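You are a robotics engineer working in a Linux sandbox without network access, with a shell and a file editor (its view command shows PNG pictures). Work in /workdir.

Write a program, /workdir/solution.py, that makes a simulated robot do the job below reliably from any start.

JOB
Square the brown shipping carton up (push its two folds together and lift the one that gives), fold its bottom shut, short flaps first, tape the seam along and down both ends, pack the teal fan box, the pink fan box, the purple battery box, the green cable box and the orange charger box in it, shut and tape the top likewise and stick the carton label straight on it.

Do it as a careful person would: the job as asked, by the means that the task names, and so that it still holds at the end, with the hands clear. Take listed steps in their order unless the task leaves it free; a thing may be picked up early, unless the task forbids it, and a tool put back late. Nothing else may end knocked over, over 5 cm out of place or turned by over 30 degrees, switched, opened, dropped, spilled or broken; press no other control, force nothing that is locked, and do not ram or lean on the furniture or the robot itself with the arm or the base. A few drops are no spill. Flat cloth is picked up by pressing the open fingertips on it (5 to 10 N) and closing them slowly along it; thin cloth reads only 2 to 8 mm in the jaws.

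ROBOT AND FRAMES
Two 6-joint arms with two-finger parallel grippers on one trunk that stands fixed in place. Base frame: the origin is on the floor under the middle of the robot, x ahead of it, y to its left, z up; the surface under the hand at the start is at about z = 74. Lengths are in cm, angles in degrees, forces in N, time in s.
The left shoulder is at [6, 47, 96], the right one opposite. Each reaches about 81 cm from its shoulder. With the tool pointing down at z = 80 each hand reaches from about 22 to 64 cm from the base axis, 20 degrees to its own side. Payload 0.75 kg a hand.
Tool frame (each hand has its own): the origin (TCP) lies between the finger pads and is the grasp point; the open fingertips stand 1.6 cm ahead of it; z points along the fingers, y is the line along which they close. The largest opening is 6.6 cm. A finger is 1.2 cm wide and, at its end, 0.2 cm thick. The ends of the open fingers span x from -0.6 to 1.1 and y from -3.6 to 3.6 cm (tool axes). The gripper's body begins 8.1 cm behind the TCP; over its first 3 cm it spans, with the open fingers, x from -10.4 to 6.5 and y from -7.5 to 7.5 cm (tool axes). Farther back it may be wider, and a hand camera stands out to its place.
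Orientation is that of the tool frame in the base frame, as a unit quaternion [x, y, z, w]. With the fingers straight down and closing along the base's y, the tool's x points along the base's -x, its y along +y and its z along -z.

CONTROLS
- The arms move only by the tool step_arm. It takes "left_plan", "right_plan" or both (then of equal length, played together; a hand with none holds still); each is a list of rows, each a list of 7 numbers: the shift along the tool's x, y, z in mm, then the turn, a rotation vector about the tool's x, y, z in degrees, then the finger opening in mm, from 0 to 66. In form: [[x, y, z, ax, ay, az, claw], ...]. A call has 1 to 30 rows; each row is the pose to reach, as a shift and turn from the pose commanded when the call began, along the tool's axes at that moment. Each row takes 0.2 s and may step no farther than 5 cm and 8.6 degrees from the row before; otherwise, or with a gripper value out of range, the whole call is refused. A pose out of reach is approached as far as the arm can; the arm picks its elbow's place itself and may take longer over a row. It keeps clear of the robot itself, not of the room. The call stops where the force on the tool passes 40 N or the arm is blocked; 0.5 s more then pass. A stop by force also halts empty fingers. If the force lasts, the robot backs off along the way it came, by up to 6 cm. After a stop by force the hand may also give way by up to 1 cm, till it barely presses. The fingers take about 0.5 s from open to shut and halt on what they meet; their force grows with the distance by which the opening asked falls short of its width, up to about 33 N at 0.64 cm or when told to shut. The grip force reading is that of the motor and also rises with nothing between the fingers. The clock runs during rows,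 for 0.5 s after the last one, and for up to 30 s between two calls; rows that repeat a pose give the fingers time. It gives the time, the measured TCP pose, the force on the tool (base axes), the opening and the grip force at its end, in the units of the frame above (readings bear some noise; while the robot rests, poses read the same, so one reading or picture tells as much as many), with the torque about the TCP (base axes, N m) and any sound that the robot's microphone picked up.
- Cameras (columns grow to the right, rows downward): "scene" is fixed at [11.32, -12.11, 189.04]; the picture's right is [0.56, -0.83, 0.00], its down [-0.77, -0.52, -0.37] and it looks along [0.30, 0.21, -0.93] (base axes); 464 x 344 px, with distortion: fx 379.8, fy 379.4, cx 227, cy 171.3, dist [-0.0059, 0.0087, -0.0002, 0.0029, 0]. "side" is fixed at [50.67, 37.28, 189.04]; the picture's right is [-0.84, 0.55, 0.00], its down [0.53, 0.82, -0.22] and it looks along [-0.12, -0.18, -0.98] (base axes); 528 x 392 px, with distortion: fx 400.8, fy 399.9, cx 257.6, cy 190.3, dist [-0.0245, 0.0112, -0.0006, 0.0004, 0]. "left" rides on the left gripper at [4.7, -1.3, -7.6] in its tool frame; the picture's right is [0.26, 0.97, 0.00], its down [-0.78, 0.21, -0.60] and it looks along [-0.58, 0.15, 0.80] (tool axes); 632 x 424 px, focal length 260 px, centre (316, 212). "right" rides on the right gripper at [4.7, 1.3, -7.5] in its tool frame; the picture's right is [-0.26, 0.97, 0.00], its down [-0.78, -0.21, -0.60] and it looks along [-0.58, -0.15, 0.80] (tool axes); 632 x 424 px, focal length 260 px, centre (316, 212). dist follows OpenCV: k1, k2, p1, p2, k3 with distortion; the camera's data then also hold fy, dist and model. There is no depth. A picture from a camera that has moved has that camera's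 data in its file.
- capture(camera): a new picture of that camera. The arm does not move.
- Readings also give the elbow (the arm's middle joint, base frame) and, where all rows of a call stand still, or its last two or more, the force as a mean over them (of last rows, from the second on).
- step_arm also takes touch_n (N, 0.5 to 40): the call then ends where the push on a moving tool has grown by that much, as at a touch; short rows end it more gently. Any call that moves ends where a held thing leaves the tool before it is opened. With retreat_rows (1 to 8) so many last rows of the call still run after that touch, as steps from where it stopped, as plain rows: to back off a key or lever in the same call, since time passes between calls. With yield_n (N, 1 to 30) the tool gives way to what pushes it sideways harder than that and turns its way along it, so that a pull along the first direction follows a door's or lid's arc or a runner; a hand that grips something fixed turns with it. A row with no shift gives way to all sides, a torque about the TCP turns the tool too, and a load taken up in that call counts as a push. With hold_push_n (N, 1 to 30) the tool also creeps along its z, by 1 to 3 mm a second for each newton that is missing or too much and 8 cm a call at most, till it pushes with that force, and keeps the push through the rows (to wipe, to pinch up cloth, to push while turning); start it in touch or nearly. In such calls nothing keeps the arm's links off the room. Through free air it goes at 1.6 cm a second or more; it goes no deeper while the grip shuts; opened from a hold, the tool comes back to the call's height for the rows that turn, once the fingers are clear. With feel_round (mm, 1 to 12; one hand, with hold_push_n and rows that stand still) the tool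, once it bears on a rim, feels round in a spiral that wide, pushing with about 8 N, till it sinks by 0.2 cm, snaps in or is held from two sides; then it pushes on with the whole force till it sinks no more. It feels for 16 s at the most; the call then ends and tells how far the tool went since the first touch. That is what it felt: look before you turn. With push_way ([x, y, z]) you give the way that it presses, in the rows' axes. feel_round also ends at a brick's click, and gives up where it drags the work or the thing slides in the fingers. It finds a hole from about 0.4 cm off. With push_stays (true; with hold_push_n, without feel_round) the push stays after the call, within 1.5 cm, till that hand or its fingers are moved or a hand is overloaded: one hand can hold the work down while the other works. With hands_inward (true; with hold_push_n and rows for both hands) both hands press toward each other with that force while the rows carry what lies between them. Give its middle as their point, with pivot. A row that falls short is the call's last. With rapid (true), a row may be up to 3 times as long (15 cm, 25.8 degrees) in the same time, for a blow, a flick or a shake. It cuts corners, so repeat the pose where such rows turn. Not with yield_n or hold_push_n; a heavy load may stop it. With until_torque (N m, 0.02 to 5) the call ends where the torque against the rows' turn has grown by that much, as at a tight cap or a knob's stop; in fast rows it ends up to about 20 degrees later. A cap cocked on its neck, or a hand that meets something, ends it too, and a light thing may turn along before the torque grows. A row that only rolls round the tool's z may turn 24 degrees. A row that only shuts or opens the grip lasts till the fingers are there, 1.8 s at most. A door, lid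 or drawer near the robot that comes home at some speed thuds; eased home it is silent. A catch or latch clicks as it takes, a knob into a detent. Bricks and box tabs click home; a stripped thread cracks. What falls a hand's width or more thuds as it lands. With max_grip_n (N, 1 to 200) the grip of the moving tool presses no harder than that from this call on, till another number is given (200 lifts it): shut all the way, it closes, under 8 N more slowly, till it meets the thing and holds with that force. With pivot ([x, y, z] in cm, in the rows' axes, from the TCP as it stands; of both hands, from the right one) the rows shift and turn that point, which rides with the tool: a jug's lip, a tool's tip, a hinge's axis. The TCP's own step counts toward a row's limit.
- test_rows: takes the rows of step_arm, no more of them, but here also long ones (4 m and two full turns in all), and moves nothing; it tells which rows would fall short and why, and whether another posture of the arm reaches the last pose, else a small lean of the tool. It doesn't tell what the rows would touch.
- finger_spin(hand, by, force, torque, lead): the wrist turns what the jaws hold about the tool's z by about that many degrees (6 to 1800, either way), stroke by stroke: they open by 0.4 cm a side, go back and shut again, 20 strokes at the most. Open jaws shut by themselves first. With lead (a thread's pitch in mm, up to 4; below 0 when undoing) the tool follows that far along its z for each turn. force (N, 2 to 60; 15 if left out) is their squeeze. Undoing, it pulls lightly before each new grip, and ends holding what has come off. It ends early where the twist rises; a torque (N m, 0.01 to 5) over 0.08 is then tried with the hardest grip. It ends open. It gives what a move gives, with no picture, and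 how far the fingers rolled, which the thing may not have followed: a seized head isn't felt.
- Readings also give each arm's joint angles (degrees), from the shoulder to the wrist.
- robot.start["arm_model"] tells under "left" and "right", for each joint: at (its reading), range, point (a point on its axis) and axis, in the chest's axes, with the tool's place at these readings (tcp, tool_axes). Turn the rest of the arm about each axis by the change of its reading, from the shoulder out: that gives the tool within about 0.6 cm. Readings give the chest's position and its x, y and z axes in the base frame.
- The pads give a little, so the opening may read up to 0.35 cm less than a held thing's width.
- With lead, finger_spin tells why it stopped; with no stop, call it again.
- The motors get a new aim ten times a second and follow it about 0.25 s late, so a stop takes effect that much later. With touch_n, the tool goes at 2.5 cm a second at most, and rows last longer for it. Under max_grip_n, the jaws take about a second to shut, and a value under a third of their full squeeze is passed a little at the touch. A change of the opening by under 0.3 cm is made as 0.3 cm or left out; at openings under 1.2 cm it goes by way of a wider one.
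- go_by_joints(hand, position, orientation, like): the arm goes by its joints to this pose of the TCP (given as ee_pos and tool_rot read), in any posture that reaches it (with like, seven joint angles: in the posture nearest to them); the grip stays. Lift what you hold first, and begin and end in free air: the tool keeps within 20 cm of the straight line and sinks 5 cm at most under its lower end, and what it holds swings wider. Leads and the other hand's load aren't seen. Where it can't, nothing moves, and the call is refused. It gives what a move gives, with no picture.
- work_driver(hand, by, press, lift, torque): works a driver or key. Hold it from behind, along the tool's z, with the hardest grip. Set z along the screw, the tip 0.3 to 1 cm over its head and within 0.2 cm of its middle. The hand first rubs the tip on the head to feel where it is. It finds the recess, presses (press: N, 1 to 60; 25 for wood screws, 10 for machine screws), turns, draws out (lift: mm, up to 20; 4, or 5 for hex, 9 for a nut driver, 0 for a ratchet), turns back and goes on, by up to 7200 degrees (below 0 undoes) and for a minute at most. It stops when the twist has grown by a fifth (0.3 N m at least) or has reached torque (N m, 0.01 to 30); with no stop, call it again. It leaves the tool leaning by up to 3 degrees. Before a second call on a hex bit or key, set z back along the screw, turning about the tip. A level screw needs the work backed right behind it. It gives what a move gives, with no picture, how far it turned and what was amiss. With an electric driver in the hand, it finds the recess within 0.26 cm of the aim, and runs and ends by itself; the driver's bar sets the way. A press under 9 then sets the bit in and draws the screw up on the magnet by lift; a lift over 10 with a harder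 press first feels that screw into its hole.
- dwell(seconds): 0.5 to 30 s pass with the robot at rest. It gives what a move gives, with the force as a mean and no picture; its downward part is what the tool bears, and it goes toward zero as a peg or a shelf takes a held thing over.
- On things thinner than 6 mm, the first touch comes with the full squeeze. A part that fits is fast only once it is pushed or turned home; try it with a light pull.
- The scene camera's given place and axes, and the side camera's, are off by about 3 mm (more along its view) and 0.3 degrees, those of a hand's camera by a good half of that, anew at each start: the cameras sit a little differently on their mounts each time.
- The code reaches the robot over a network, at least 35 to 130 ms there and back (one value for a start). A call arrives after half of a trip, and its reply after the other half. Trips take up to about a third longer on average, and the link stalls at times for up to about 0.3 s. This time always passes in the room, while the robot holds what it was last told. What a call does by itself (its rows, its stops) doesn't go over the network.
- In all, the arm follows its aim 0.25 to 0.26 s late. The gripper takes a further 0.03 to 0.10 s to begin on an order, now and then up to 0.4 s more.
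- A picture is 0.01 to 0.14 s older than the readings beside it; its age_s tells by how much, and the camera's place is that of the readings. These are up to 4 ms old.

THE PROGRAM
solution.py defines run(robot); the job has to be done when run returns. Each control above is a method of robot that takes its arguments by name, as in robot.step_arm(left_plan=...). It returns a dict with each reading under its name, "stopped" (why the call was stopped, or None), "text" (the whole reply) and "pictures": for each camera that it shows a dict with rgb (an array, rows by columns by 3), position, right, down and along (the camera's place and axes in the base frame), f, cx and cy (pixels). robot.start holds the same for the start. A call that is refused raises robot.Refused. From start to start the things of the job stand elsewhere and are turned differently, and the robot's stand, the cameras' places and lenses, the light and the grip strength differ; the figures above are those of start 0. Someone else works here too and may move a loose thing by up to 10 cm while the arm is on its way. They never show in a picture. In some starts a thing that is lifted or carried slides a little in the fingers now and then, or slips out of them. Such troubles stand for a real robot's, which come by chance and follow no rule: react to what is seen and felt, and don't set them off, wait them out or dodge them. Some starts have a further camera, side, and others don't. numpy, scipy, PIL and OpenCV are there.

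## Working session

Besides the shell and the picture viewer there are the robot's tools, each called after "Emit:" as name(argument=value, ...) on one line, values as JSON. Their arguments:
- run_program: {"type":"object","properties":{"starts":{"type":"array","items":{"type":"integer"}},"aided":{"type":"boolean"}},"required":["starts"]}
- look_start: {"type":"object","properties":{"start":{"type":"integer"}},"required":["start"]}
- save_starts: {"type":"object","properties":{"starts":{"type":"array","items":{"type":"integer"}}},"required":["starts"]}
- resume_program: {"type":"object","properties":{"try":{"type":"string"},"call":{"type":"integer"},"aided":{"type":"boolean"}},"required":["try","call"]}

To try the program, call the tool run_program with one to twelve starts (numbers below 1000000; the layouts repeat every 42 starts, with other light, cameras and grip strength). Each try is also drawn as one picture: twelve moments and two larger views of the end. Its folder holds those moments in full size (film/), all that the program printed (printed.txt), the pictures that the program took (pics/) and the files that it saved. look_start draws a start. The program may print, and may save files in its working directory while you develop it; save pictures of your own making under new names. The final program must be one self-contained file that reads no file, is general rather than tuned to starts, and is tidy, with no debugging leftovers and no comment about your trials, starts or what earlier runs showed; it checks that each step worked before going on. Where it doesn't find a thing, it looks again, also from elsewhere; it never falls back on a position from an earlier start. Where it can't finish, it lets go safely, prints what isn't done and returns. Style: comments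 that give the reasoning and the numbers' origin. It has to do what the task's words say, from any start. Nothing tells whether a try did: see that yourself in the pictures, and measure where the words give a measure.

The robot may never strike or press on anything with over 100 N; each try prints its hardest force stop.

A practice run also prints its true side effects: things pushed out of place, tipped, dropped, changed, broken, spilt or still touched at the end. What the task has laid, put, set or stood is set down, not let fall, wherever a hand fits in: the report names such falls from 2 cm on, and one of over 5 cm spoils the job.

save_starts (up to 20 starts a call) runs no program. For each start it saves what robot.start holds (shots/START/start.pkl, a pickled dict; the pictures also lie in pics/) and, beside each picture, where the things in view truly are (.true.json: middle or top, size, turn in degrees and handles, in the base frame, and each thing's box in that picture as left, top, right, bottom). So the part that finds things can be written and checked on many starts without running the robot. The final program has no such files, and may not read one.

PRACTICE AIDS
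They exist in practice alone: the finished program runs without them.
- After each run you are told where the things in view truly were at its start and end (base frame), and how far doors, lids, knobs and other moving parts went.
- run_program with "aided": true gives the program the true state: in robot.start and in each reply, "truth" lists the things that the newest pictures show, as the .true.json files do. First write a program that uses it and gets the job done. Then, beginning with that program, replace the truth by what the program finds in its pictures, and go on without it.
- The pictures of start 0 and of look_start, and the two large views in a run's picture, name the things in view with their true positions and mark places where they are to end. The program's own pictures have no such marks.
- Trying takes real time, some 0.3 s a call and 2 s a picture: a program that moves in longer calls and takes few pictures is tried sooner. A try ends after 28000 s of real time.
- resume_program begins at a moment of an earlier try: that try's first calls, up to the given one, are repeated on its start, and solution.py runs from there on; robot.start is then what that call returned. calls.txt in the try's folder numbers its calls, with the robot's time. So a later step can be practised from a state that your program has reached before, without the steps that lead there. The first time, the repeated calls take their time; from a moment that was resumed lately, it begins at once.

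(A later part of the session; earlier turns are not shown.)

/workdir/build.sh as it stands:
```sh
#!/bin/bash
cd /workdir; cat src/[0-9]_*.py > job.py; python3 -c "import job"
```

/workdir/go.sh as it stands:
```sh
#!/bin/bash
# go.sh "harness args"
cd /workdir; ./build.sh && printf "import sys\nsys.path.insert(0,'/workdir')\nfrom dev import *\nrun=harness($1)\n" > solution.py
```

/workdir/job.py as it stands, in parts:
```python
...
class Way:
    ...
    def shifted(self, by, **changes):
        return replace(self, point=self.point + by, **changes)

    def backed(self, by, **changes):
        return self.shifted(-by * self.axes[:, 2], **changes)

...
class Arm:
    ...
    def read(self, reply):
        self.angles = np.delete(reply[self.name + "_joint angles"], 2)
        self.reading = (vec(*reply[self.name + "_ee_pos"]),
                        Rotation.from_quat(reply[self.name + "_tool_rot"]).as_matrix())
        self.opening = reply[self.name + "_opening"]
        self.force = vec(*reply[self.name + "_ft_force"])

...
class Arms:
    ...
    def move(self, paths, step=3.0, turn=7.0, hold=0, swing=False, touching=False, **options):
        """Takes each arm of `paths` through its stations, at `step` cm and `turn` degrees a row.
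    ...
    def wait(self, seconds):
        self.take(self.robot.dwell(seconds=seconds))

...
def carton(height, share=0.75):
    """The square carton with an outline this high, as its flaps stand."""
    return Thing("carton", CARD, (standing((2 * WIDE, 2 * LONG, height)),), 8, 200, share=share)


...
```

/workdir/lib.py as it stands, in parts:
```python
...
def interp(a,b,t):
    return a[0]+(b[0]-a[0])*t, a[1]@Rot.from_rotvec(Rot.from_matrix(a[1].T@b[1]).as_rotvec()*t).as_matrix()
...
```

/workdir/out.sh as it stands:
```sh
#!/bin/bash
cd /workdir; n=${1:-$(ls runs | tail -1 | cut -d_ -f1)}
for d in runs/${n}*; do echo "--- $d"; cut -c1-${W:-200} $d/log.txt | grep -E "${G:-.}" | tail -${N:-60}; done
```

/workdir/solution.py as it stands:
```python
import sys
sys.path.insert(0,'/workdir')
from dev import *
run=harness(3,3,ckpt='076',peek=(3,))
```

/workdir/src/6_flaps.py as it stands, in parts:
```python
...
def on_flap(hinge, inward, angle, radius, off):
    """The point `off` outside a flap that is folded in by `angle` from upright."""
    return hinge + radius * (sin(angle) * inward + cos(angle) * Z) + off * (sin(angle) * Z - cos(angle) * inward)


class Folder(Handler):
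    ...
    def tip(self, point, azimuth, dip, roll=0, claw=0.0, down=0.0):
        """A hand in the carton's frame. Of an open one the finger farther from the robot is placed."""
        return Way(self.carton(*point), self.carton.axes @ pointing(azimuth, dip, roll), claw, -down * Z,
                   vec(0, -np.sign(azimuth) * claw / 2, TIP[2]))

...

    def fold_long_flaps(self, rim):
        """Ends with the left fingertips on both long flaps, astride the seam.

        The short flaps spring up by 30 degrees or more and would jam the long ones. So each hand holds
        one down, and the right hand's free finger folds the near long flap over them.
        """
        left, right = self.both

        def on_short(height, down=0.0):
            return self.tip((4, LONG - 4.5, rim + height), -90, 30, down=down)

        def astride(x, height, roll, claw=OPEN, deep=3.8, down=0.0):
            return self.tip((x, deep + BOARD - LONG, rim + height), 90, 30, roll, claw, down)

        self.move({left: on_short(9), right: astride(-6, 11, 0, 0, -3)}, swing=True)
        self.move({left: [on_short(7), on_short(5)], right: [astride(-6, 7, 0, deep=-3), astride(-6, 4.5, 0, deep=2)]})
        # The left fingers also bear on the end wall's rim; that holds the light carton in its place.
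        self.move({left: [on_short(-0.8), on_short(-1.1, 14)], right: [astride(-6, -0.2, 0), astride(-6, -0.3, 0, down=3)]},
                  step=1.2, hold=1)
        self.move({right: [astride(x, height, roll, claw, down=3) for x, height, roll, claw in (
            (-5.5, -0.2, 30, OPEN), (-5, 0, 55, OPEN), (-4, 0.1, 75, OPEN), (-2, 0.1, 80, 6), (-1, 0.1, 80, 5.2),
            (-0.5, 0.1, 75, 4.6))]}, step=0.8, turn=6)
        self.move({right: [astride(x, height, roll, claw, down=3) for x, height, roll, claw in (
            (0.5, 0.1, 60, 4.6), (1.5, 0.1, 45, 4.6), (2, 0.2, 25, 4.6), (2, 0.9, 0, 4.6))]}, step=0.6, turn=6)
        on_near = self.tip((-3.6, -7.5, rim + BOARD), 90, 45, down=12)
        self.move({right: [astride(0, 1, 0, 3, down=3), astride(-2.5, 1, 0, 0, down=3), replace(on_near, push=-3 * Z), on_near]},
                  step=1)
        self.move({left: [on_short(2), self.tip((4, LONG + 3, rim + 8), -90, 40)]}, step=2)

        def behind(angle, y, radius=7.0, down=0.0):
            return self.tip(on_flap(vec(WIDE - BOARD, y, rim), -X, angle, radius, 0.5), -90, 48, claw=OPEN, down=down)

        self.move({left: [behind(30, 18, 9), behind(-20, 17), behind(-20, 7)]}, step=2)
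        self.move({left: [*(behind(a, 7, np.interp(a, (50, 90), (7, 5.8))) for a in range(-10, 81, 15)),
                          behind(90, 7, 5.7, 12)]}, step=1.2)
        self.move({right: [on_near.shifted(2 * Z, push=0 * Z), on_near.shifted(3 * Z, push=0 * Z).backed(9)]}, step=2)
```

View /workdir/runs/077_start13/peek0.png

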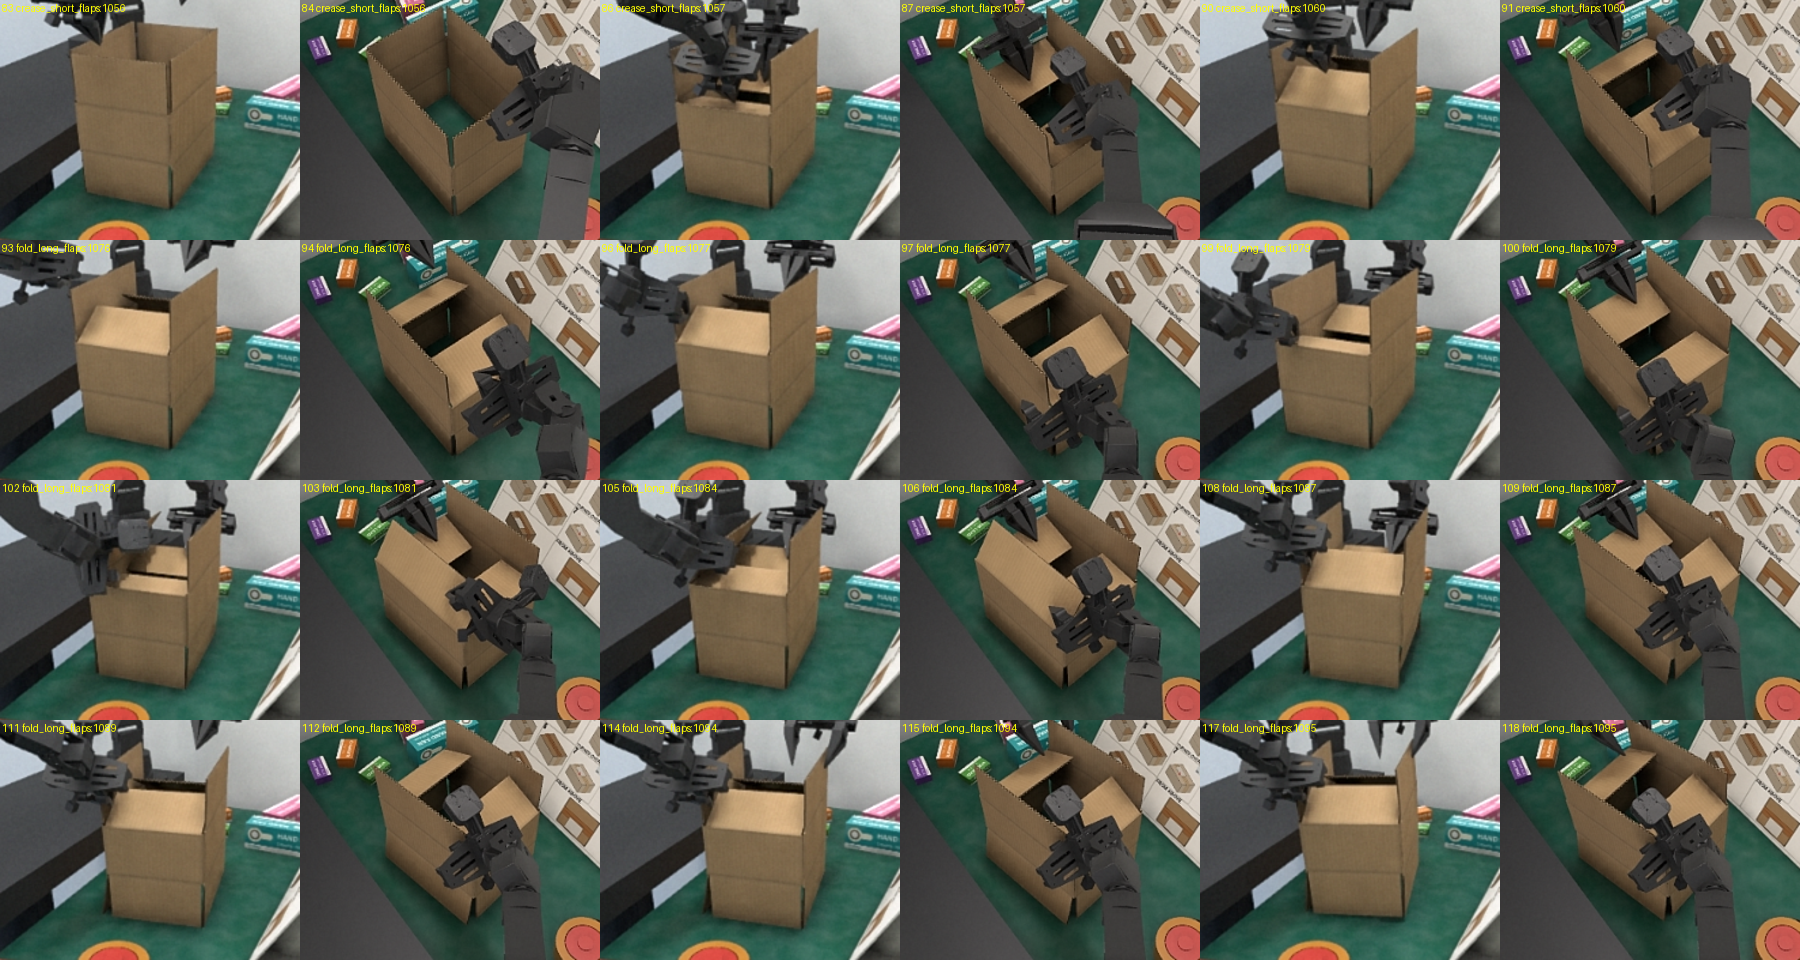

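```bash
cd /workdir; python3 - <<'E'
s=open('src/6_flaps.py').read()
a=s.index('    def fold_long_flaps')
s=s[:a]+'''    def fold_long_flaps(self, rim):
        """Ends with the left fingertips on both long flaps, astride the seam.

        The short flaps spring up by 30 degrees or more and would jam the long ones. So each hand holds
        one down, and the left hand's free finger folds the near long flap over them.
        """
        left, right = self.both

        def on_short(height, down=0.0):
            return self.tip((0, 4.5 - LONG, rim + height), 90, 30, down=down)

        def astride(x, height, roll, claw=OPEN, deep=4.0, down=0.0):
            return self.tip((x, LONG - BOARD - deep, rim + height), -90, 30, -roll, claw, down)

        def on_near(angle, radius=6.8, off=0.5, down=0.0):
            return self.tip(on_flap(vec(BOARD - WIDE, -6, rim), X, angle, radius, off), 90, 50, down=down)

        def on_far(angle, y=7, radius=7.0, down=0.0):
            return self.tip(on_flap(vec(WIDE - BOARD, y, rim), -X, angle, radius, 0.5), -90, 48, claw=OPEN, down=down)

        self.move({right: on_short(9), left: astride(-4.5, 10, 0, OPEN, -3)}, swing=True)
        self.move({right: [on_short(7), on_short(5)], left: [astride(-4.5, 7, 0, deep=-3), astride(-4.5, 4.5, 0, deep=2)]})
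        # The fingers also bear on the end walls' rims; that holds the light carton in its place.
        self.move({right: [on_short(-0.8), on_short(-1.1, 10)],
                   left: [astride(-4.5, -0.8, 0), astride(-4.5, -1.1, 0, down=12)]}, step=1.2, hold=1)
        # The inner finger rolls on the rim like a wheel, so that it does not drag the carton.
        self.move({left: [astride(x, height, roll, claw, down=12) for x, height, roll, claw in (
            (-4, -0.9, 30, OPEN), (-3.3, -0.6, 60, OPEN), (-2.7, -0.3, 85, OPEN), (-2.6, -0.3, 85, 5.4),
            (-2.5, -0.3, 85, 4.2), (-2.4, -0.3, 85, 3.2))]}, step=0.8, turn=6, hold=2)
        self.move({right: [on_short(2), self.tip((1, -9, rim + 8), 90, 50), on_near(58, off=4), on_near(58, down=2)]}, step=2)
        self.move({left: [astride(-2.4, 0.2, 85, 4), astride(-2.4, 3.2, 85, 4, deep=-2.5)]}, step=1.5)
        self.move({right: [on_near(70, down=3), on_near(80, 6.4, down=3), on_near(90, 6, BOARD, 12)]}, step=1.2)
        self.move({left: [self.tip((4, 18, rim + 8), -90, 48, claw=OPEN), on_far(-20, 17), on_far(-20)]}, step=2)
        self.move({left: [*(on_far(a, 7, np.interp(a, (50, 90), (7, 5.8))) for a in range(-10, 81, 15)),
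                          on_far(90, 7, 5.7, 12)]}, step=1.2)
        self.move({right: [on_near(90, 6, 2), on_near(90, 6, 3).backed(9)]}, step=2)
'''
open('src/6_flaps.py','w').write(s)
E
./go.sh "3,3,ckpt='076',peek=(3,),every=lambda w:'long' in w"
```

```text
(no output)
```

Emit:
resume_program(try="076_start13", call=81, aided=true)

```text
start 13: the program ran to its end; ended at 189 s after 34 calls; force stops 0; side effects: set carton back bottom is still touched; set carton front bottom is still touched; picture: runs/078_start13/film.png
truly, at the start (base frame, cm): brown shipping carton middle [31.7, 21.4, 74.2], turned -85.0 degrees; teal fan box middle [54.3, 35.9, 77.3], turned 176.0 degrees; brown shipping carton inside top [27.3, 21.0, 83.3], turned -85.0 degrees; pink fan box middle [52.5, 50.7, 77.3], turned -108.0 degrees; purple battery box middle [24.6, 47.3, 75.2], turned 79.0 degrees; green cable box middle [35.6, 38.8, 75.2], turned -166.0 degrees; orange charger box middle [32.9, 48.0, 75.7], turned -128.0 degrees; carton label middle [59.6, -34.6, 81.5], turned -96.0 degrees; brown shipping carton back wall middle [33.1, 3.4, 75.2], turned to 178.0 degrees (shut 90.0, open 0.0); brown shipping carton back bottom flap middle [23.5, 2.7, 75.2], turned to 0.0 degrees (shut 90.0, open 0.0); brown shipping carton right wall middle [33.4, -0.1, 74.5], turned to 2.0 degrees (shut 90.0, open 0.0); brown shipping carton right bottom flap middle [24.2, -0.8, 74.5], turned to -0.0 degrees (shut 90.0, open 0.0); brown shipping carton back top flap middle [42.7, 4.2, 75.2], turned to 0.0 degrees (shut 90.0, open 0.0); brown shipping carton right top flap middle [42.6, 0.7, 74.5], turned to -0.0 degrees (shut 90.0, open 0.0); brown shipping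 carton front bottom flap middle [22.1, 20.6, 74.2], turned to 0.0 degrees (shut 90.0, open 0.0); brown shipping carton left wall middle [31.4, 24.9, 74.9], turned to 2.0 degrees (shut 90.0, open 0.0)
truly, at the end (base frame, cm): brown shipping carton middle [21.5, 16.0, 88.1], turned -107.0 degrees; teal fan box middle [54.6, 35.8, 77.3], turned 177.0 degrees; brown shipping carton inside top [30.3, 13.2, 92.6], turned -107.0 degrees; pink fan box middle [52.5, 50.7, 77.3], turned -108.0 degrees; purple battery box middle [24.6, 47.3, 75.2], turned 79.0 degrees; green cable box middle [35.6, 38.8, 75.2], turned -166.0 degrees; orange charger box middle [32.9, 48.0, 75.7], turned -128.0 degrees; carton label middle [59.6, -34.6, 81.5], turned -96.0 degrees; brown shipping carton back bottom flap middle [38.9, 9.9, 97.8], turned to -0.5 degrees (shut 90.0, open 0.0); brown shipping carton left bottom flap middle [32.4, 20.7, 92.8], turned to 89.5 degrees (shut 90.0, open 0.0); brown shipping carton front bottom flap middle [25.8, 14.6, 94.1], turned to 78.4 degrees (shut 90.0, open 0.0); brown shipping carton back wall middle [38.9, 9.9, 88.1], turned to 92.2 degrees (shut 90.0, open 0.0); brown shipping carton right bottom flap middle [27.9, 5.1, 92.9], turned to 88.7 degrees (shut 90.0, open 0.0); brown shipping carton left wall middle [34.0, 25.0, 88.1], turned to 87.8 degrees (shut 90.0, open 0.0); brown shipping carton right wall middle [26.4, 0.8, 88.1], turned to 87.8 degrees (shut 90.0, open 0.0); brown shipping carton back top flap middle [38.9, 9.9, 78.5], turned to -0.7 degrees (shut 90.0, open 0.0)
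truly, parts that move: brown shipping carton back wall turns from 90 (shut) to 0 (open) degrees: 178 at the start, 88.5 to 178 on the way, 92.2 at the end; brown shipping carton back bottom flap turns from 90 (shut) to 0 (open) degrees: 0 at the start, -1.6 to 0 on the way, -0.5 at the end; brown shipping carton right wall turns from 90 (shut) to 0 (open) degrees: 2 at the start, 2 to 91.5 on the way, 87.8 at the end; brown shipping carton right bottom flap turns from 90 (shut) to 0 (open) degrees: -0 at the start, -0.9 to 109.8 on the way, 88.7 at the end; brown shipping carton back top flap turns from 90 (shut) to 0 (open) degrees: 0 at the start, -0.7 to 0.4 on the way, -0.7 at the end; brown shipping carton right top flap turns from 90 (shut) to 0 (open) degrees: -0 at the start, -0 to 0.1 on the way, 0.1 at the end; brown shipping carton front bottom flap turns from 90 (shut) to 0 (open) degrees: 0 at the start, -0.9 to 78.4 on the way, 78.4 at the end; brown shipping carton left wall turns from 90 (shut) to 0 (open) degrees: 2 at the start, 2 to 91.5 on the way, 87.8 at the end
```

```bash
cd /workdir; ./out.sh
```

```text
--- runs/078_start13
#88 fold_long_flaps:1082 R e[0.1 0.1 0.2] F[3 3 -1] o0.0 L e[0.1 -0.1 0.6] F[3 -2 0] o6.6 | C[25.1 3.9 88.1]-89/90 bw90 fbf-1 lbf62 lw90 rbf60 rw90
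#91 fold_long_flaps:1083 R e[0.2 0.0 0.3] F[1 1 2] o0.0 L e[-0.1 0.1 -0.5] F[-2 2 1] o6.6 | C[25.1 3.9 88.1]-89/90 bw90 fbf-1 lbf62 lw90 rbf60 rw90
#94 fold_long_flaps:1085 R e[-0.2 0.1 0.2] F[1 1 18] o0.0 L e[0.0 -0.2 0.4] F[-2 1 19] o6.6 | C[25.1 3.8 88.1]-89/90 bw90 fbf-1 lbf110 lw90 rbf110 rw90
#97 fold_long_flaps:1088 L e[-1.0 -1.3 1.1] F[-2 -6 23] o3.5 | C[25.0 3.9 88.1]-89/90 bw90 fbf54 lbf88 lw90 rbf110 rw90
#100 fold_long_flaps:1091 R e[4.3 -3.6 0.6] F[-1 -29 15] o0.0 | C[25.3 4.8 90.2]-91/90 bw88 fbf76 lbf108 lw92 rbf89 rw92
#103 fold_long_flaps:1092 L e[0.0 -0.2 0.3] F[3 -2 -0] o4.0 | C[24.9 11.8 90.4]-91/97 bw92 fbf44 lbf89 lw88 rbf85 rw88
#106 fold_long_flaps:1093 R e[-0.7 -0.8 -2.0] F[1 1 2] o0.0 | C[24.8 11.8 90.4]-90/97 bw92 fbf44 lbf89 lw88 rbf85 rw88
#109 fold_long_flaps:1094 L e[0.0 0.3 -0.7] F[-4 2 -0] o6.6 | C[28.3 14.6 88.2]-106/90 bbf-2 bw92 fbf36 lbf89 lw88 rbf83 rw88
#112 fold_long_flaps:1095 L e[0.8 0.3 1.2] F[1 0 22] o6.6 | C[21.5 16.0 88.1]-107/90 bw92 fbf78 lbf90 lw88 rbf89 rw88
#115 fold_long_flaps:1097 R e[-0.2 0.0 -0.3] F[1 1 -2] o0.0 | C[21.5 16.0 88.1]-107/90 btf-1 bw92 fbf78 lbf90 lw88 rbf89 rw88
== 3 folding the bottom shut: call 115 t=189 cpu=0 carton 34.0 4.0 0 | C[21.5 16.0 88.1]-107/90 btf-1 bw92 fbf78 lbf90 lw88 rbf89 rw88
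```

View /workdir/runs/078_start13/peek0.png

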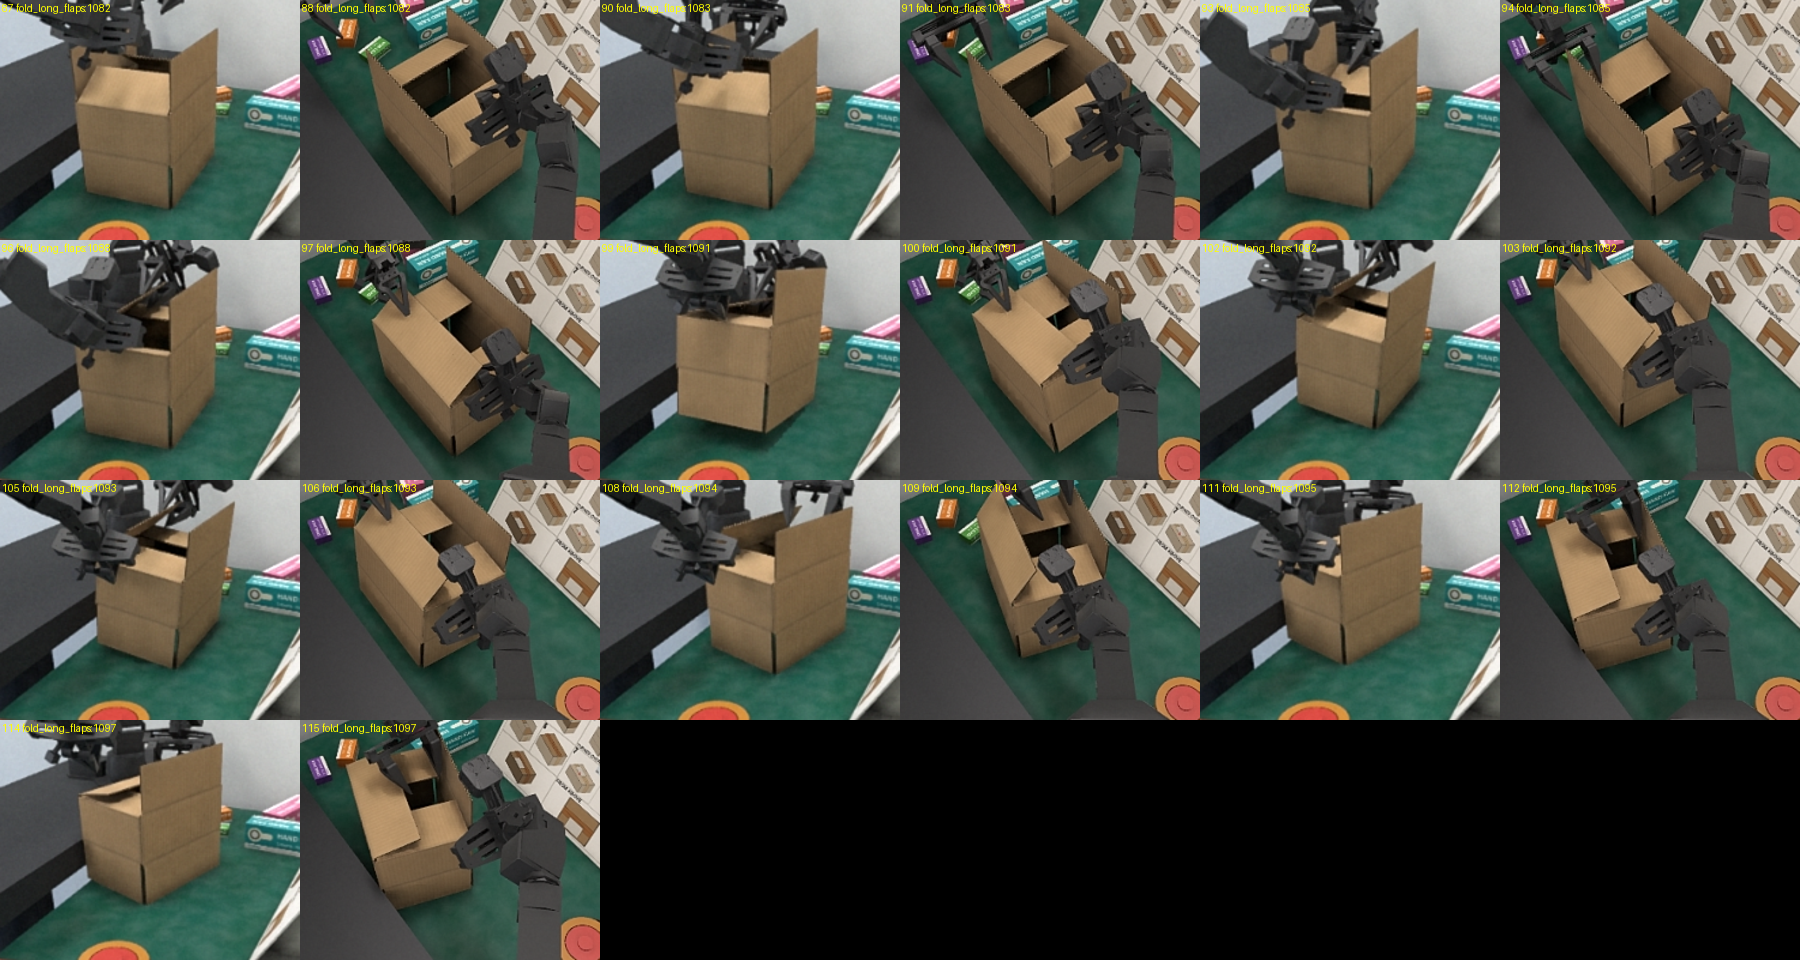

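```bash
cd /workdir; python3 - <<'E'
s=open('src/6_flaps.py').read()
s=s.replace("self.tip((0, 4.5 - LONG, rim + height), 90, 30, down=down)","self.tip((4, 4.5 - LONG, rim + height), 90, 30, down=down)")
s=s.replace("claw=OPEN, deep=4.0, down=0.0","claw=OPEN, deep=3.6, down=0.0")
s=s.replace('''            (-4, -0.9, 30, OPEN), (-3.3, -0.6, 60, OPEN), (-2.7, -0.3, 85, OPEN), (-2.6, -0.3, 85, 5.4),
            (-2.5, -0.3, 85, 4.2), (-2.4, -0.3, 85, 3.2))]}, step=0.8, turn=6, hold=2)
        self.move({right: [on_short(2), self.tip((1, -9, rim + 8), 90, 50), on_near(58, off=4), on_near(58, down=2)]}, step=2)
        self.move({left: [astride(-2.4, 0.2, 85, 4), astride(-2.4, 3.2, 85, 4, deep=-2.5)]}, step=1.5)
''','''            (-4.1, -0.8, 30, OPEN), (-3.6, -0.5, 60, OPEN), (-3.1, -0.3, 85, OPEN), (-3, -0.3, 85, 5.6),
            (-3, -0.3, 85, 4.6))]}, step=0.8, turn=6, hold=2)
        self.move({right: [on_short(2), self.tip((4, -10, rim + 9), 90, 45), on_near(50, off=4), on_near(50, down=1)]}, step=2)
        self.move({left: [astride(-3, 0.2, 85, 5), astride(-3, 3.6, 85, 5, deep=-2.5)]}, step=1.5)
''')
open('src/6_flaps.py','w').write(s)
E
./go.sh "3,3,ckpt='076',peek=(3,),every=lambda w:'long' in w"
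```

```text
(no output)
```

Emit:
resume_program(try="076_start13", call=81, aided=true)

```text
start 13: the program ran to its end; ended at 189 s after 34 calls; force stops 0; side effects: set carton back bottom is still touched; picture: runs/079_start13/film.png
truly, at the start (base frame, cm): brown shipping carton middle [31.7, 21.4, 74.2], turned -85.0 degrees; teal fan box middle [54.3, 35.9, 77.3], turned 176.0 degrees; brown shipping carton inside top [27.3, 21.0, 83.3], turned -85.0 degrees; pink fan box middle [52.5, 50.7, 77.3], turned -108.0 degrees; purple battery box middle [24.6, 47.3, 75.2], turned 79.0 degrees; green cable box middle [35.6, 38.8, 75.2], turned -166.0 degrees; orange charger box middle [32.9, 48.0, 75.7], turned -128.0 degrees; carton label middle [59.6, -34.6, 81.5], turned -96.0 degrees; brown shipping carton back wall middle [33.1, 3.4, 75.2], turned to 178.0 degrees (shut 90.0, open 0.0); brown shipping carton back bottom flap middle [23.5, 2.7, 75.2], turned to 0.0 degrees (shut 90.0, open 0.0); brown shipping carton right wall middle [33.4, -0.1, 74.5], turned to 2.0 degrees (shut 90.0, open 0.0); brown shipping carton right bottom flap middle [24.2, -0.8, 74.5], turned to -0.0 degrees (shut 90.0, open 0.0); brown shipping carton back top flap middle [42.7, 4.2, 75.2], turned to 0.0 degrees (shut 90.0, open 0.0); brown shipping carton right top flap middle [42.6, 0.7, 74.5], turned to -0.0 degrees (shut 90.0, open 0.0); brown shipping carton front bottom flap middle [22.1, 20.6, 74.2], turned to 0.0 degrees (shut 90.0, open 0.0); brown shipping carton left wall middle [31.4, 24.9, 74.9], turned to 2.0 degrees (shut 90.0, open 0.0)
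truly, at the end (base frame, cm): brown shipping carton middle [28.6, 3.4, 88.7], turned -64.0 degrees; teal fan box middle [54.6, 35.8, 77.3], turned 177.0 degrees; pink fan box middle [52.5, 50.7, 77.3], turned -108.0 degrees; purple battery box middle [24.6, 47.3, 75.2], turned 79.0 degrees; green cable box middle [35.6, 38.8, 75.2], turned -166.0 degrees; orange charger box middle [32.9, 48.0, 75.7], turned -128.0 degrees; carton label middle [59.6, -34.6, 81.5], turned -96.0 degrees; brown shipping carton left bottom flap middle [33.4, 14.5, 93.2], turned to 88.4 degrees (shut 90.0, open 0.0); brown shipping carton front bottom flap middle [30.7, 4.5, 97.8], turned to 27.0 degrees (shut 90.0, open 0.0); brown shipping carton back bottom flap middle [45.6, 11.1, 97.8], turned to 0.5 degrees (shut 90.0, open 0.0); brown shipping carton left wall middle [31.3, 18.6, 88.4], turned to 87.9 degrees (shut 90.0, open 0.0); brown shipping carton back wall middle [45.3, 11.0, 88.1], turned to 92.1 degrees (shut 90.0, open 0.0); brown shipping carton right bottom flap middle [40.9, 0.0, 93.8], turned to 81.0 degrees (shut 90.0, open 0.0); brown shipping carton left top flap middle [31.1, 18.5, 79.2], turned to -0.0 degrees (shut 90.0, open 0.0); brown shipping carton right wall middle [42.6, -4.1, 88.4], turned to 87.9 degrees (shut 90.0, open 0.0); brown shipping carton back top flap middle [45.0, 10.9, 78.5], turned to 0.3 degrees (shut 90.0, open 0.0)
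truly, parts that move: brown shipping carton back wall turns from 90 (shut) to 0 (open) degrees: 178 at the start, 89.5 to 178 on the way, 92.1 at the end; brown shipping carton back bottom flap turns from 90 (shut) to 0 (open) degrees: 0 at the start, -2.1 to 0.5 on the way, 0.5 at the end; brown shipping carton right wall turns from 90 (shut) to 0 (open) degrees: 2 at the start, 2 to 90.5 on the way, 87.9 at the end; brown shipping carton right bottom flap turns from 90 (shut) to 0 (open) degrees: -0 at the start, -0.9 to 109.8 on the way, 81 at the end; brown shipping carton back top flap turns from 90 (shut) to 0 (open) degrees: 0 at the start, 0 to 0.3 on the way, 0.3 at the end; brown shipping carton right top flap turns from 90 (shut) to 0 (open) degrees: -0 at the start, -0 to -0 on the way, 0 at the end; brown shipping carton front bottom flap turns from 90 (shut) to 0 (open) degrees: 0 at the start, -0.9 to 56.1 on the way, 27 at the end; brown shipping carton left wall turns from 90 (shut) to 0 (open) degrees: 2 at the start, 2 to 90.5 on the way, 87.9 at the end
```

```bash
cd /workdir; ./out.sh
```

```text
--- runs/079_start13
#88 fold_long_flaps:1082 R e[0.1 0.1 0.2] F[4 3 -0] o0.0 L e[0.0 -0.1 0.5] F[3 -3 0] o6.6 | C[25.1 3.9 88.1]-89/90 bw90 fbf-1 lbf62 lw90 rbf60 rw90
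#91 fold_long_flaps:1083 R e[-0.0 0.0 0.3] F[1 1 2] o0.0 L e[0.0 0.1 -0.6] F[-2 2 1] o6.6 | C[25.1 3.9 88.1]-89/90 bw90 fbf-1 lbf62 lw90 rbf60 rw90
#94 fold_long_flaps:1085 R e[0.1 -0.1 0.2] F[2 2 17] o0.0 L e[0.1 -0.3 0.5] F[-2 3 21] o6.6 | C[25.1 3.8 88.1]-89/90 bw90 fbf-1 lbf111 lw90 rbf110 rw90
#97 fold_long_flaps:1088 L e[-0.5 -0.6 -0.1] F[1 -6 12] o4.5 | C[25.0 3.8 88.1]-89/90 bw90 fbf56 lbf96 lw90 rbf110 rw90
#100 fold_long_flaps:1091 R e[-0.1 -0.1 -0.2] F[-0 0 2] o0.0 | C[25.1 3.9 88.2]-88/90 bw90 fbf56 lbf97 lw90 rbf88 rw90
#103 fold_long_flaps:1092 L e[0.1 -0.2 0.3] F[3 -2 0] o5.0 | C[27.2 4.6 88.1]-89/90 bw92 fbf33 lbf89 lw88 rbf83 rw88
#106 fold_long_flaps:1093 R e[-0.2 -0.2 -0.3] F[-0 -3 17] o0.0 | C[30.3 4.6 88.1]-85/90 fbf30 ftf-3 lbf89 lw88 rbf82 rw88
#109 fold_long_flaps:1094 L e[-0.1 0.2 -0.6] F[-5 3 -0] o6.5 | C[30.4 4.6 88.1]-85/90 bbf-2 bw92 fbf31 ftf-3 lbf89 lw88 rbf82 rw88
#112 fold_long_flaps:1095 L e[1.4 0.2 2.7] F[-3 6 29] o6.6 | C[28.6 3.4 88.7]-64/92 bw92 fbf27 ftf1 lbf88 lw88 rbf81 rw88
#115 fold_long_flaps:1097 R e[-0.1 -0.1 -0.1] F[0 -0 -3] o0.0 | C[28.6 3.4 88.7]-64/92 bw92 fbf27 lbf88 lw88 rbf81 rw88
== 3 folding the bottom shut: call 115 t=189 cpu=0 carton 34.0 4.0 0 | C[28.6 3.4 88.7]-64/92 bw92 fbf27 lbf88 lw88 rbf81 rw88
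```

```bash
cd /workdir; python3 - <<'E'
s=open('src/6_flaps.py').read()
a=s.index('    def fold_long_flaps')
s=s[:a]+'''    def fold_long_flaps(self, rim):
        """Ends with the left fingertips on both long flaps, astride the seam.

        The short flaps spring up by 30 degrees or more and would jam the long ones. So each hand holds
        one down, and the right hand's free finger starts the near long flap over them. The carton is
        so light that a flap only folds while one of the hands presses it onto the table.
        """
        left, right = self.both

        def on_short(height, down=0.0):
            return self.tip((4, LONG - 4.5, rim + height), -90, 30, down=down)

        def astride(x, height, roll, claw=OPEN, deep=3.6, down=0.0):
            return self.tip((x, deep + BOARD - LONG, rim + height), 90, 30, roll, claw, down)

        def on_near(angle, radius=7.0, off=0.5, down=0.0):
            return self.tip(on_flap(vec(BOARD - WIDE, -3, rim), X, angle, radius, off), 90, 50, down=down)

        def on_far(angle, y=7, radius=7.0, down=0.0):
            return self.tip(on_flap(vec(WIDE - BOARD, y, rim), -X, angle, radius, 0.5), -90, 48, claw=OPEN, down=down)

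        self.move({left: on_short(9), right: astride(-4.5, 10, 0, OPEN, -3)}, swing=True)
        self.move({left: [on_short(7), on_short(5)], right: [astride(-4.5, 7, 0, deep=-3), astride(-4.5, 4.5, 0, deep=2)]})
        # Behind their tips the fingers bear on the end walls' rims.
        self.move({left: [on_short(-0.8), on_short(-1.1, 14)],
                   right: [astride(-4.5, -0.8, 0), astride(-4.5, -1.1, 0, down=12)]}, step=1.2, hold=1)
        # The inner finger rolls on the rim like a wheel, so that it does not drag the carton.
        self.move({right: [astride(x, height, roll, claw, down=12) for x, height, roll, claw in (
            (-4.1, -0.8, 30, OPEN), (-3.6, -0.5, 60, OPEN), (-3.1, -0.3, 85, OPEN), (-3, -0.3, 85, 5.6),
            (-3, -0.3, 85, 4.6))]}, step=0.8, turn=6)
        self.arms.wait(4)
        self.move({right: [astride(-3, 0.2, 85, 5), astride(-3.5, 3.8, 85, 5, deep=-3)]}, step=1.5)
        self.move({right: [replace(on_near(10, 7.5, 2).backed(4), point=self.carton(-10, -16, rim + 10)), on_near(10, 7.5, 2)]})
        self.move({right: [*(on_near(a, np.interp(a, (50, 90), (7, 6))) for a in range(20, 81, 15)),
                           on_near(90, 6, BOARD, 12)]}, step=1.2)
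        self.move({left: [on_short(2), self.tip((4, 17, rim + 8), -90, 48), on_far(-20, 17), on_far(-20)]}, step=2)
        self.move({left: [*(on_far(a, 7, np.interp(a, (50, 90), (7, 5.8))) for a in range(-10, 81, 15)),
                          on_far(90, 7, 5.7, 12)]}, step=1.2)
        self.move({right: [on_near(90, 6, 2), on_near(90, 6, 3).backed(9)]}, step=2)
'''
open('src/6_flaps.py','w').write(s)
E
./go.sh "3,3,ckpt='076',peek=(3,),every=lambda w:'long' in w"
```

```text
(no output)
```

Emit:
resume_program(try="076_start13", call=81, aided=true)

```text
start 13: the program ran to its end; ended at 195 s after 35 calls; force stops 0; side effects: set carton back bottom is still touched; set carton front bottom is still touched; picture: runs/080_start13/film.png
truly, at the start (base frame, cm): brown shipping carton middle [31.7, 21.4, 74.2], turned -85.0 degrees; teal fan box middle [54.3, 35.9, 77.3], turned 176.0 degrees; brown shipping carton inside top [27.3, 21.0, 83.3], turned -85.0 degrees; pink fan box middle [52.5, 50.7, 77.3], turned -108.0 degrees; purple battery box middle [24.6, 47.3, 75.2], turned 79.0 degrees; green cable box middle [35.6, 38.8, 75.2], turned -166.0 degrees; orange charger box middle [32.9, 48.0, 75.7], turned -128.0 degrees; carton label middle [59.6, -34.6, 81.5], turned -96.0 degrees; brown shipping carton back wall middle [33.1, 3.4, 75.2], turned to 178.0 degrees (shut 90.0, open 0.0); brown shipping carton back bottom flap middle [23.5, 2.7, 75.2], turned to 0.0 degrees (shut 90.0, open 0.0); brown shipping carton right wall middle [33.4, -0.1, 74.5], turned to 2.0 degrees (shut 90.0, open 0.0); brown shipping carton right bottom flap middle [24.2, -0.8, 74.5], turned to -0.0 degrees (shut 90.0, open 0.0); brown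 shipping carton back top flap middle [42.7, 4.2, 75.2], turned to 0.0 degrees (shut 90.0, open 0.0); brown shipping carton right top flap middle [42.6, 0.7, 74.5], turned to -0.0 degrees (shut 90.0, open 0.0); brown shipping carton front bottom flap middle [22.1, 20.6, 74.2], turned to 0.0 degrees (shut 90.0, open 0.0); brown shipping carton left wall middle [31.4, 24.9, 74.9], turned to 2.0 degrees (shut 90.0, open 0.0)
truly, at the end (base frame, cm): brown shipping carton middle [24.9, 3.2, 88.1], turned -75.0 degrees; teal fan box middle [54.6, 35.8, 77.3], turned 177.0 degrees; pink fan box middle [52.5, 50.7, 77.3], turned -108.0 degrees; purple battery box middle [24.6, 47.3, 75.2], turned 79.0 degrees; green cable box middle [35.6, 38.8, 75.2], turned -166.0 degrees; orange charger box middle [32.9, 48.0, 75.7], turned -128.0 degrees; carton label middle [59.6, -34.6, 81.5], turned -96.0 degrees; brown shipping carton left bottom flap middle [31.7, 13.2, 92.8], turned to 88.7 degrees (shut 90.0, open 0.0); brown shipping carton back bottom flap middle [38.6, 6.4, 94.3], turned to 75.2 degrees (shut 90.0, open 0.0); brown shipping carton left wall middle [30.6, 17.6, 88.1], turned to 88.5 degrees (shut 90.0, open 0.0); brown shipping carton front bottom flap middle [28.5, 4.2, 95.9], turned to 53.7 degrees (shut 90.0, open 0.0); brown shipping carton back wall middle [42.8, 7.5, 88.0], turned to 91.5 degrees (shut 90.0, open 0.0); brown shipping carton right bottom flap middle [36.1, -2.4, 92.8], turned to 89.3 degrees (shut 90.0, open 0.0); brown shipping carton right wall middle [37.1, -6.9, 88.1], turned to 88.5 degrees (shut 90.0, open 0.0); brown shipping carton left top flap middle [30.6, 17.6, 78.8], turned to -0.0 degrees (shut 90.0, open 0.0); brown shipping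 carton back top flap middle [43.7, 7.7, 78.4], turned to -12.6 degrees (shut 90.0, open 0.0)
truly, parts that move: brown shipping carton back wall turns from 90 (shut) to 0 (open) degrees: 178 at the start, 89.5 to 178 on the way, 91.5 at the end; brown shipping carton back bottom flap turns from 90 (shut) to 0 (open) degrees: 0 at the start, -2.5 to 75.2 on the way, 75.2 at the end; brown shipping carton right wall turns from 90 (shut) to 0 (open) degrees: 2 at the start, 2 to 90.5 on the way, 88.5 at the end; brown shipping carton right bottom flap turns from 90 (shut) to 0 (open) degrees: -0 at the start, -0.9 to 110 on the way, 89.3 at the end; brown shipping carton back top flap turns from 90 (shut) to 0 (open) degrees: 0 at the start, -12.6 to 0.8 on the way, -12.6 at the end; brown shipping carton right top flap turns from 90 (shut) to 0 (open) degrees: -0 at the start, -0 to -0 on the way, 0 at the end; brown shipping carton front bottom flap turns from 90 (shut) to 0 (open) degrees: 0 at the start, -1.2 to 57.3 on the way, 53.7 at the end; brown shipping carton left wall turns from 90 (shut) to 0 (open) degrees: 2 at the start, 2 to 90.5 on the way, 88.5 at the end
```

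```bash
cd /workdir; ./out.sh
```

```text
--- runs/080_start13
#88 fold_long_flaps:1083 L e[0.1 -0.1 0.2] F[0 -1 1] o0.0 R e[-0.0 0.3 0.5] F[2 2 -0] o6.6 | C[25.0 3.8 88.1]-89/90 bw90 fbf-1 lbf62 lw90 rbf60 rw90
#91 fold_long_flaps:1084 L e[0.1 -0.0 -0.1] F[0 -0 3] o0.0 R e[-0.1 -0.1 -0.1] F[-1 -2 0] o6.6 | C[25.0 3.8 88.1]-89/90 bw90 fbf-1 lbf62 lw90 rbf60 rw90
#94 fold_long_flaps:1086 L e[0.0 -0.1 0.4] F[0 -2 24] o0.0 R e[0.2 0.1 0.4] F[-0 0 18] o6.6 | C[25.0 3.9 88.1]-89/90 bw90 fbf-1 lbf110 lw90 rbf110 rw90
#97 fold_long_flaps:1089 R e[-0.5 0.3 -0.3] F[0 6 13] o4.5 | C[24.9 3.9 88.1]-89/90 bw90 fbf57 lbf110 lw90 rbf96 rw90
#101 fold_long_flaps:1093 R e[0.2 0.0 0.0] F[4 4 -1] o5.0 | C[25.5 3.9 88.1]-87/90 bw92 fbf30 lbf110 lw88 rbf82 rw88
#104 fold_long_flaps:1094 R e[-0.1 -0.3 -0.2] F[-1 -4 -0] o0.0 | C[25.5 3.9 88.1]-87/90 btf1 bw92 fbf30 lbf110 lw88 rbf82
#107 fold_long_flaps:1095 R e[-2.7 1.4 1.1] F[-8 -2 22] o0.0 | C[27.2 4.0 88.1]-83/90 bbf-2 bw92 fbf37 lbf110 lw88 rbf83 rw88
#110 fold_long_flaps:1097 L e[-0.0 0.4 -0.4] F[-4 3 -1] o6.6 | C[27.6 4.0 88.1]-83/90 bw92 fbf38 ftf-8 lbf92 lw88 rbf84 rw88
#113 fold_long_flaps:1098 L e[3.2 1.7 1.6] F[14 3 23] o6.4 | C[26.7 3.9 87.9]-76/89 bbf66 bw90 fbf49 ftf-13 lbf88 lw90 rbf89 rw90
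#116 fold_long_flaps:1100 R e[0.3 0.1 0.0] F[1 2 -2] o0.0 | C[24.9 3.2 88.1]-75/91 bbf75 btf-13 bw92 fbf54 lbf89 lw88 rbf89 rw88
== 3 folding the bottom shut: call 116 t=195 cpu=0 carton 34.0 4.0 0 | C[24.9 3.2 88.1]-75/91 bbf75 btf-13 bw92 fbf54 lbf89 lw88 rbf89 rw88
```

```bash
cd /workdir; python3 - <<'E'
s=open('src/6_flaps.py').read()
a=s.index('        def on_near'); b=s.index('        self.move({left: on_short(9)')
s=s[:a]+'''        def on_long(side, angle, y, radius, dip, roll=0, claw=OPEN, force=3.0):
            """The outer fingertip on the far (side 1) or near long flap, pushing square to it."""
            hinge = vec(side * (WIDE - BOARD), y, rim)
            way = self.tip(on_flap(hinge, -side * X, angle, radius, 0.4), -90 * side, dip, roll, claw)
            return replace(way, at=vec(0, claw / 2, TIP[2]),
                           push=self.carton.axes @ on_flap(0 * Z, -side * X, angle, 0, -force))

'''+s[b:]
a=s.index('        self.arms.wait(4)\n        self.move({right: [astride(-3, 0.2')
s=s[:a]+'''        # Under 45 degrees the short flaps would wedge it, so the outer finger stays on it all the way down.
        self.move({right: [on_long(-1, angle, -6.7, 6.6, 30, roll, claw) for angle, roll, claw in (
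            (57, 75, 4.4), (59, 55, 4.8), (61, 45, 5.3), (63, 35, 5.8), (75, 15, 5.8), (85, 0, 5.8))]}, step=0.8, turn=6)
        self.move({right: [*(on_long(-1, 90, -6.7, 6.4, 40, -10, claw, 5) for claw in (5.8, 4.4, 3, 1.5, 0)),
                           on_long(-1, 90, -6.7, 6.4, 45, 0, 0, 12)]}, step=0.8, turn=6)
        self.move({left: [on_short(2), self.tip((4, 17, rim + 8), -90, 48), on_long(1, -20, 17, 7.5, 48, force=0),
                          on_long(1, -20, 7, 7.5, 48, force=0)]}, step=2)
        self.move({left: [*(on_long(1, angle, 7, np.interp(angle, (50, 90), (7.2, 6)), 48) for angle in range(-5, 86, 15)),
                          on_long(1, 90, 7, 5.8, 48, force=12)]}, step=1.2)
        free = right.way.shifted(2 * Z, push=0 * Z)
        self.move({right: [free, free.backed(9)]}, step=2)
'''
open('src/6_flaps.py','w').write(s)
E
./go.sh "3,3,ckpt='076',peek=(3,),every=lambda w:'long' in w"
```

```text
(no output)
```

Emit:
resume_program(try="076_start13", call=81, aided=true)

```text
start 13: the program ran to its end; ended at 187 s after 31 calls; force stops 0; side effects: set carton back bottom is still touched; set carton front bottom is still touched; picture: runs/081_start13/film.png
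truly, at the start (base frame, cm): brown shipping carton middle [31.7, 21.4, 74.2], turned -85.0 degrees; teal fan box middle [54.3, 35.9, 77.3], turned 176.0 degrees; brown shipping carton inside top [27.3, 21.0, 83.3], turned -85.0 degrees; pink fan box middle [52.5, 50.7, 77.3], turned -108.0 degrees; purple battery box middle [24.6, 47.3, 75.2], turned 79.0 degrees; green cable box middle [35.6, 38.8, 75.2], turned -166.0 degrees; orange charger box middle [32.9, 48.0, 75.7], turned -128.0 degrees; carton label middle [59.6, -34.6, 81.5], turned -96.0 degrees; brown shipping carton back wall middle [33.1, 3.4, 75.2], turned to 178.0 degrees (shut 90.0, open 0.0); brown shipping carton back bottom flap middle [23.5, 2.7, 75.2], turned to 0.0 degrees (shut 90.0, open 0.0); brown shipping carton right wall middle [33.4, -0.1, 74.5], turned to 2.0 degrees (shut 90.0, open 0.0); brown shipping carton right bottom flap middle [24.2, -0.8, 74.5], turned to -0.0 degrees (shut 90.0, open 0.0); brown shipping carton back top flap middle [42.7, 4.2, 75.2], turned to 0.0 degrees (shut 90.0, open 0.0); brown shipping carton right top flap middle [42.6, 0.7, 74.5], turned to -0.0 degrees (shut 90.0, open 0.0); brown shipping carton front bottom flap middle [22.1, 20.6, 74.2], turned to 0.0 degrees (shut 90.0, open 0.0); brown shipping carton left wall middle [31.4, 24.9, 74.9], turned to 2.0 degrees (shut 90.0, open 0.0)
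truly, at the end (base frame, cm): brown shipping carton middle [24.9, 3.8, 88.1], turned -83.0 degrees; teal fan box middle [54.6, 35.8, 77.3], turned 177.0 degrees; brown shipping carton inside top [34.0, 4.9, 92.6], turned -83.0 degrees; pink fan box middle [52.5, 50.7, 77.3], turned -108.0 degrees; purple battery box middle [24.6, 47.3, 75.2], turned 79.0 degrees; green cable box middle [35.6, 38.8, 75.2], turned -166.0 degrees; orange charger box middle [32.9, 48.0, 75.7], turned -128.0 degrees; carton label middle [59.6, -34.6, 81.5], turned -96.0 degrees; brown shipping carton left bottom flap middle [32.9, 12.6, 92.8], turned to 90.0 degrees (shut 90.0, open 0.0); brown shipping carton left wall middle [32.5, 17.2, 88.1], turned to 88.0 degrees (shut 90.0, open 0.0); brown shipping carton front bottom flap middle [29.4, 4.3, 93.2], turned to 90.3 degrees (shut 90.0, open 0.0); brown shipping carton back bottom flap middle [38.7, 4.8, 93.2], turned to 90.3 degrees (shut 90.0, open 0.0); brown shipping carton right bottom flap middle [35.2, -3.5, 92.8], turned to 90.0 degrees (shut 90.0, open 0.0); brown shipping carton back wall middle [43.2, 5.4, 88.1], turned to 92.0 degrees (shut 90.0, open 0.0); brown shipping carton right wall middle [35.6, -8.0, 88.1], turned to 88.0 degrees (shut 90.0, open 0.0); brown shipping carton left top flap middle [32.5, 17.2, 78.9], turned to -0.0 degrees (shut 90.0, open 0.0)
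truly, parts that move: brown shipping carton back wall turns from 90 (shut) to 0 (open) degrees: 178 at the start, 89.5 to 178 on the way, 92 at the end; brown shipping carton back bottom flap turns from 90 (shut) to 0 (open) degrees: 0 at the start, 0 to 90.3 on the way, 90.3 at the end; brown shipping carton right wall turns from 90 (shut) to 0 (open) degrees: 2 at the start, 2 to 90.5 on the way, 88 at the end; brown shipping carton right bottom flap turns from 90 (shut) to 0 (open) degrees: -0 at the start, -0.9 to 110.2 on the way, 90 at the end; brown shipping carton back top flap turns from 90 (shut) to 0 (open) degrees: 0 at the start, 0 to 0 on the way, 0 at the end; brown shipping carton right top flap turns from 90 (shut) to 0 (open) degrees: -0 at the start, -0 to -0 on the way, 0 at the end; brown shipping carton front bottom flap turns from 90 (shut) to 0 (open) degrees: 0 at the start, -1.2 to 90.3 on the way, 90.3 at the end; brown shipping carton left wall turns from 90 (shut) to 0 (open) degrees: 2 at the start, 2 to 90.5 on the way, 88 at the end
```

```bash
cd /workdir; ./out.sh
```

```text
--- runs/081_start13
#88 fold_long_flaps:1084 L e[0.2 -0.1 0.2] F[0 -1 1] o0.0 R e[-0.0 0.2 0.5] F[2 3 -0] o6.6 | C[24.9 3.8 88.1]-89/90 bw90 fbf-1 lbf62 lw90 rbf60 rw90
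#91 fold_long_flaps:1085 L e[0.3 0.1 -0.1] F[1 0 3] o0.0 R e[0.0 -0.1 -0.1] F[-1 -2 0] o6.6 | C[24.9 3.8 88.1]-89/90 bw90 fbf-1 lbf62 lw90 rbf60 rw90
#94 fold_long_flaps:1087 L e[-0.3 -0.3 0.4] F[0 -0 24] o0.0 R e[0.0 0.1 0.4] F[0 1 17] o6.6 | C[24.9 3.8 88.1]-89/90 bw90 fbf-1 lbf110 lw90 rbf110 rw90
#97 fold_long_flaps:1090 R e[-0.5 0.4 -0.3] F[2 7 12] o4.4 | C[24.9 3.8 88.1]-89/90 bw90 fbf58 lbf110 lw90 rbf96 rw90
#100 fold_long_flaps:1094 R e[-0.6 0.6 0.7] F[-4 -2 9] o5.9 | C[25.8 3.8 88.1]-86/90 bw92 fbf80 lbf110 lw88 rbf89 rw88
#103 fold_long_flaps:1096 R e[0.0 0.0 0.2] F[-2 -3 15] o0.0 | C[25.8 3.8 88.1]-86/90 bw92 fbf90 lbf110 lw88 rbf90 rw88
#106 fold_long_flaps:1098 L e[-0.5 -0.3 -0.2] F[-4 3 -1] o6.6 | C[25.7 3.8 88.1]-86/90 bw92 fbf90 lbf90 lw88 rbf90 rw88
#109 fold_long_flaps:1100 L e[-0.2 -0.0 0.3] F[-4 4 20] o6.6 | C[24.8 3.8 88.1]-83/90 bbf90 bw92 fbf90 lbf90 lw88 rbf90 rw88
#112 fold_long_flaps:1103 R e[0.1 0.1 0.0] F[4 2 -0] o0.0 | C[24.9 3.8 88.1]-83/90 bbf90 bw92 fbf90 lbf90 lw88 rbf90 rw88
== 3 folding the bottom shut: call 112 t=187 cpu=0 carton 34.0 4.0 0 | C[24.9 3.8 88.1]-83/90 bbf90 bw92 fbf90 lbf90 lw88 rbf90 rw88
```

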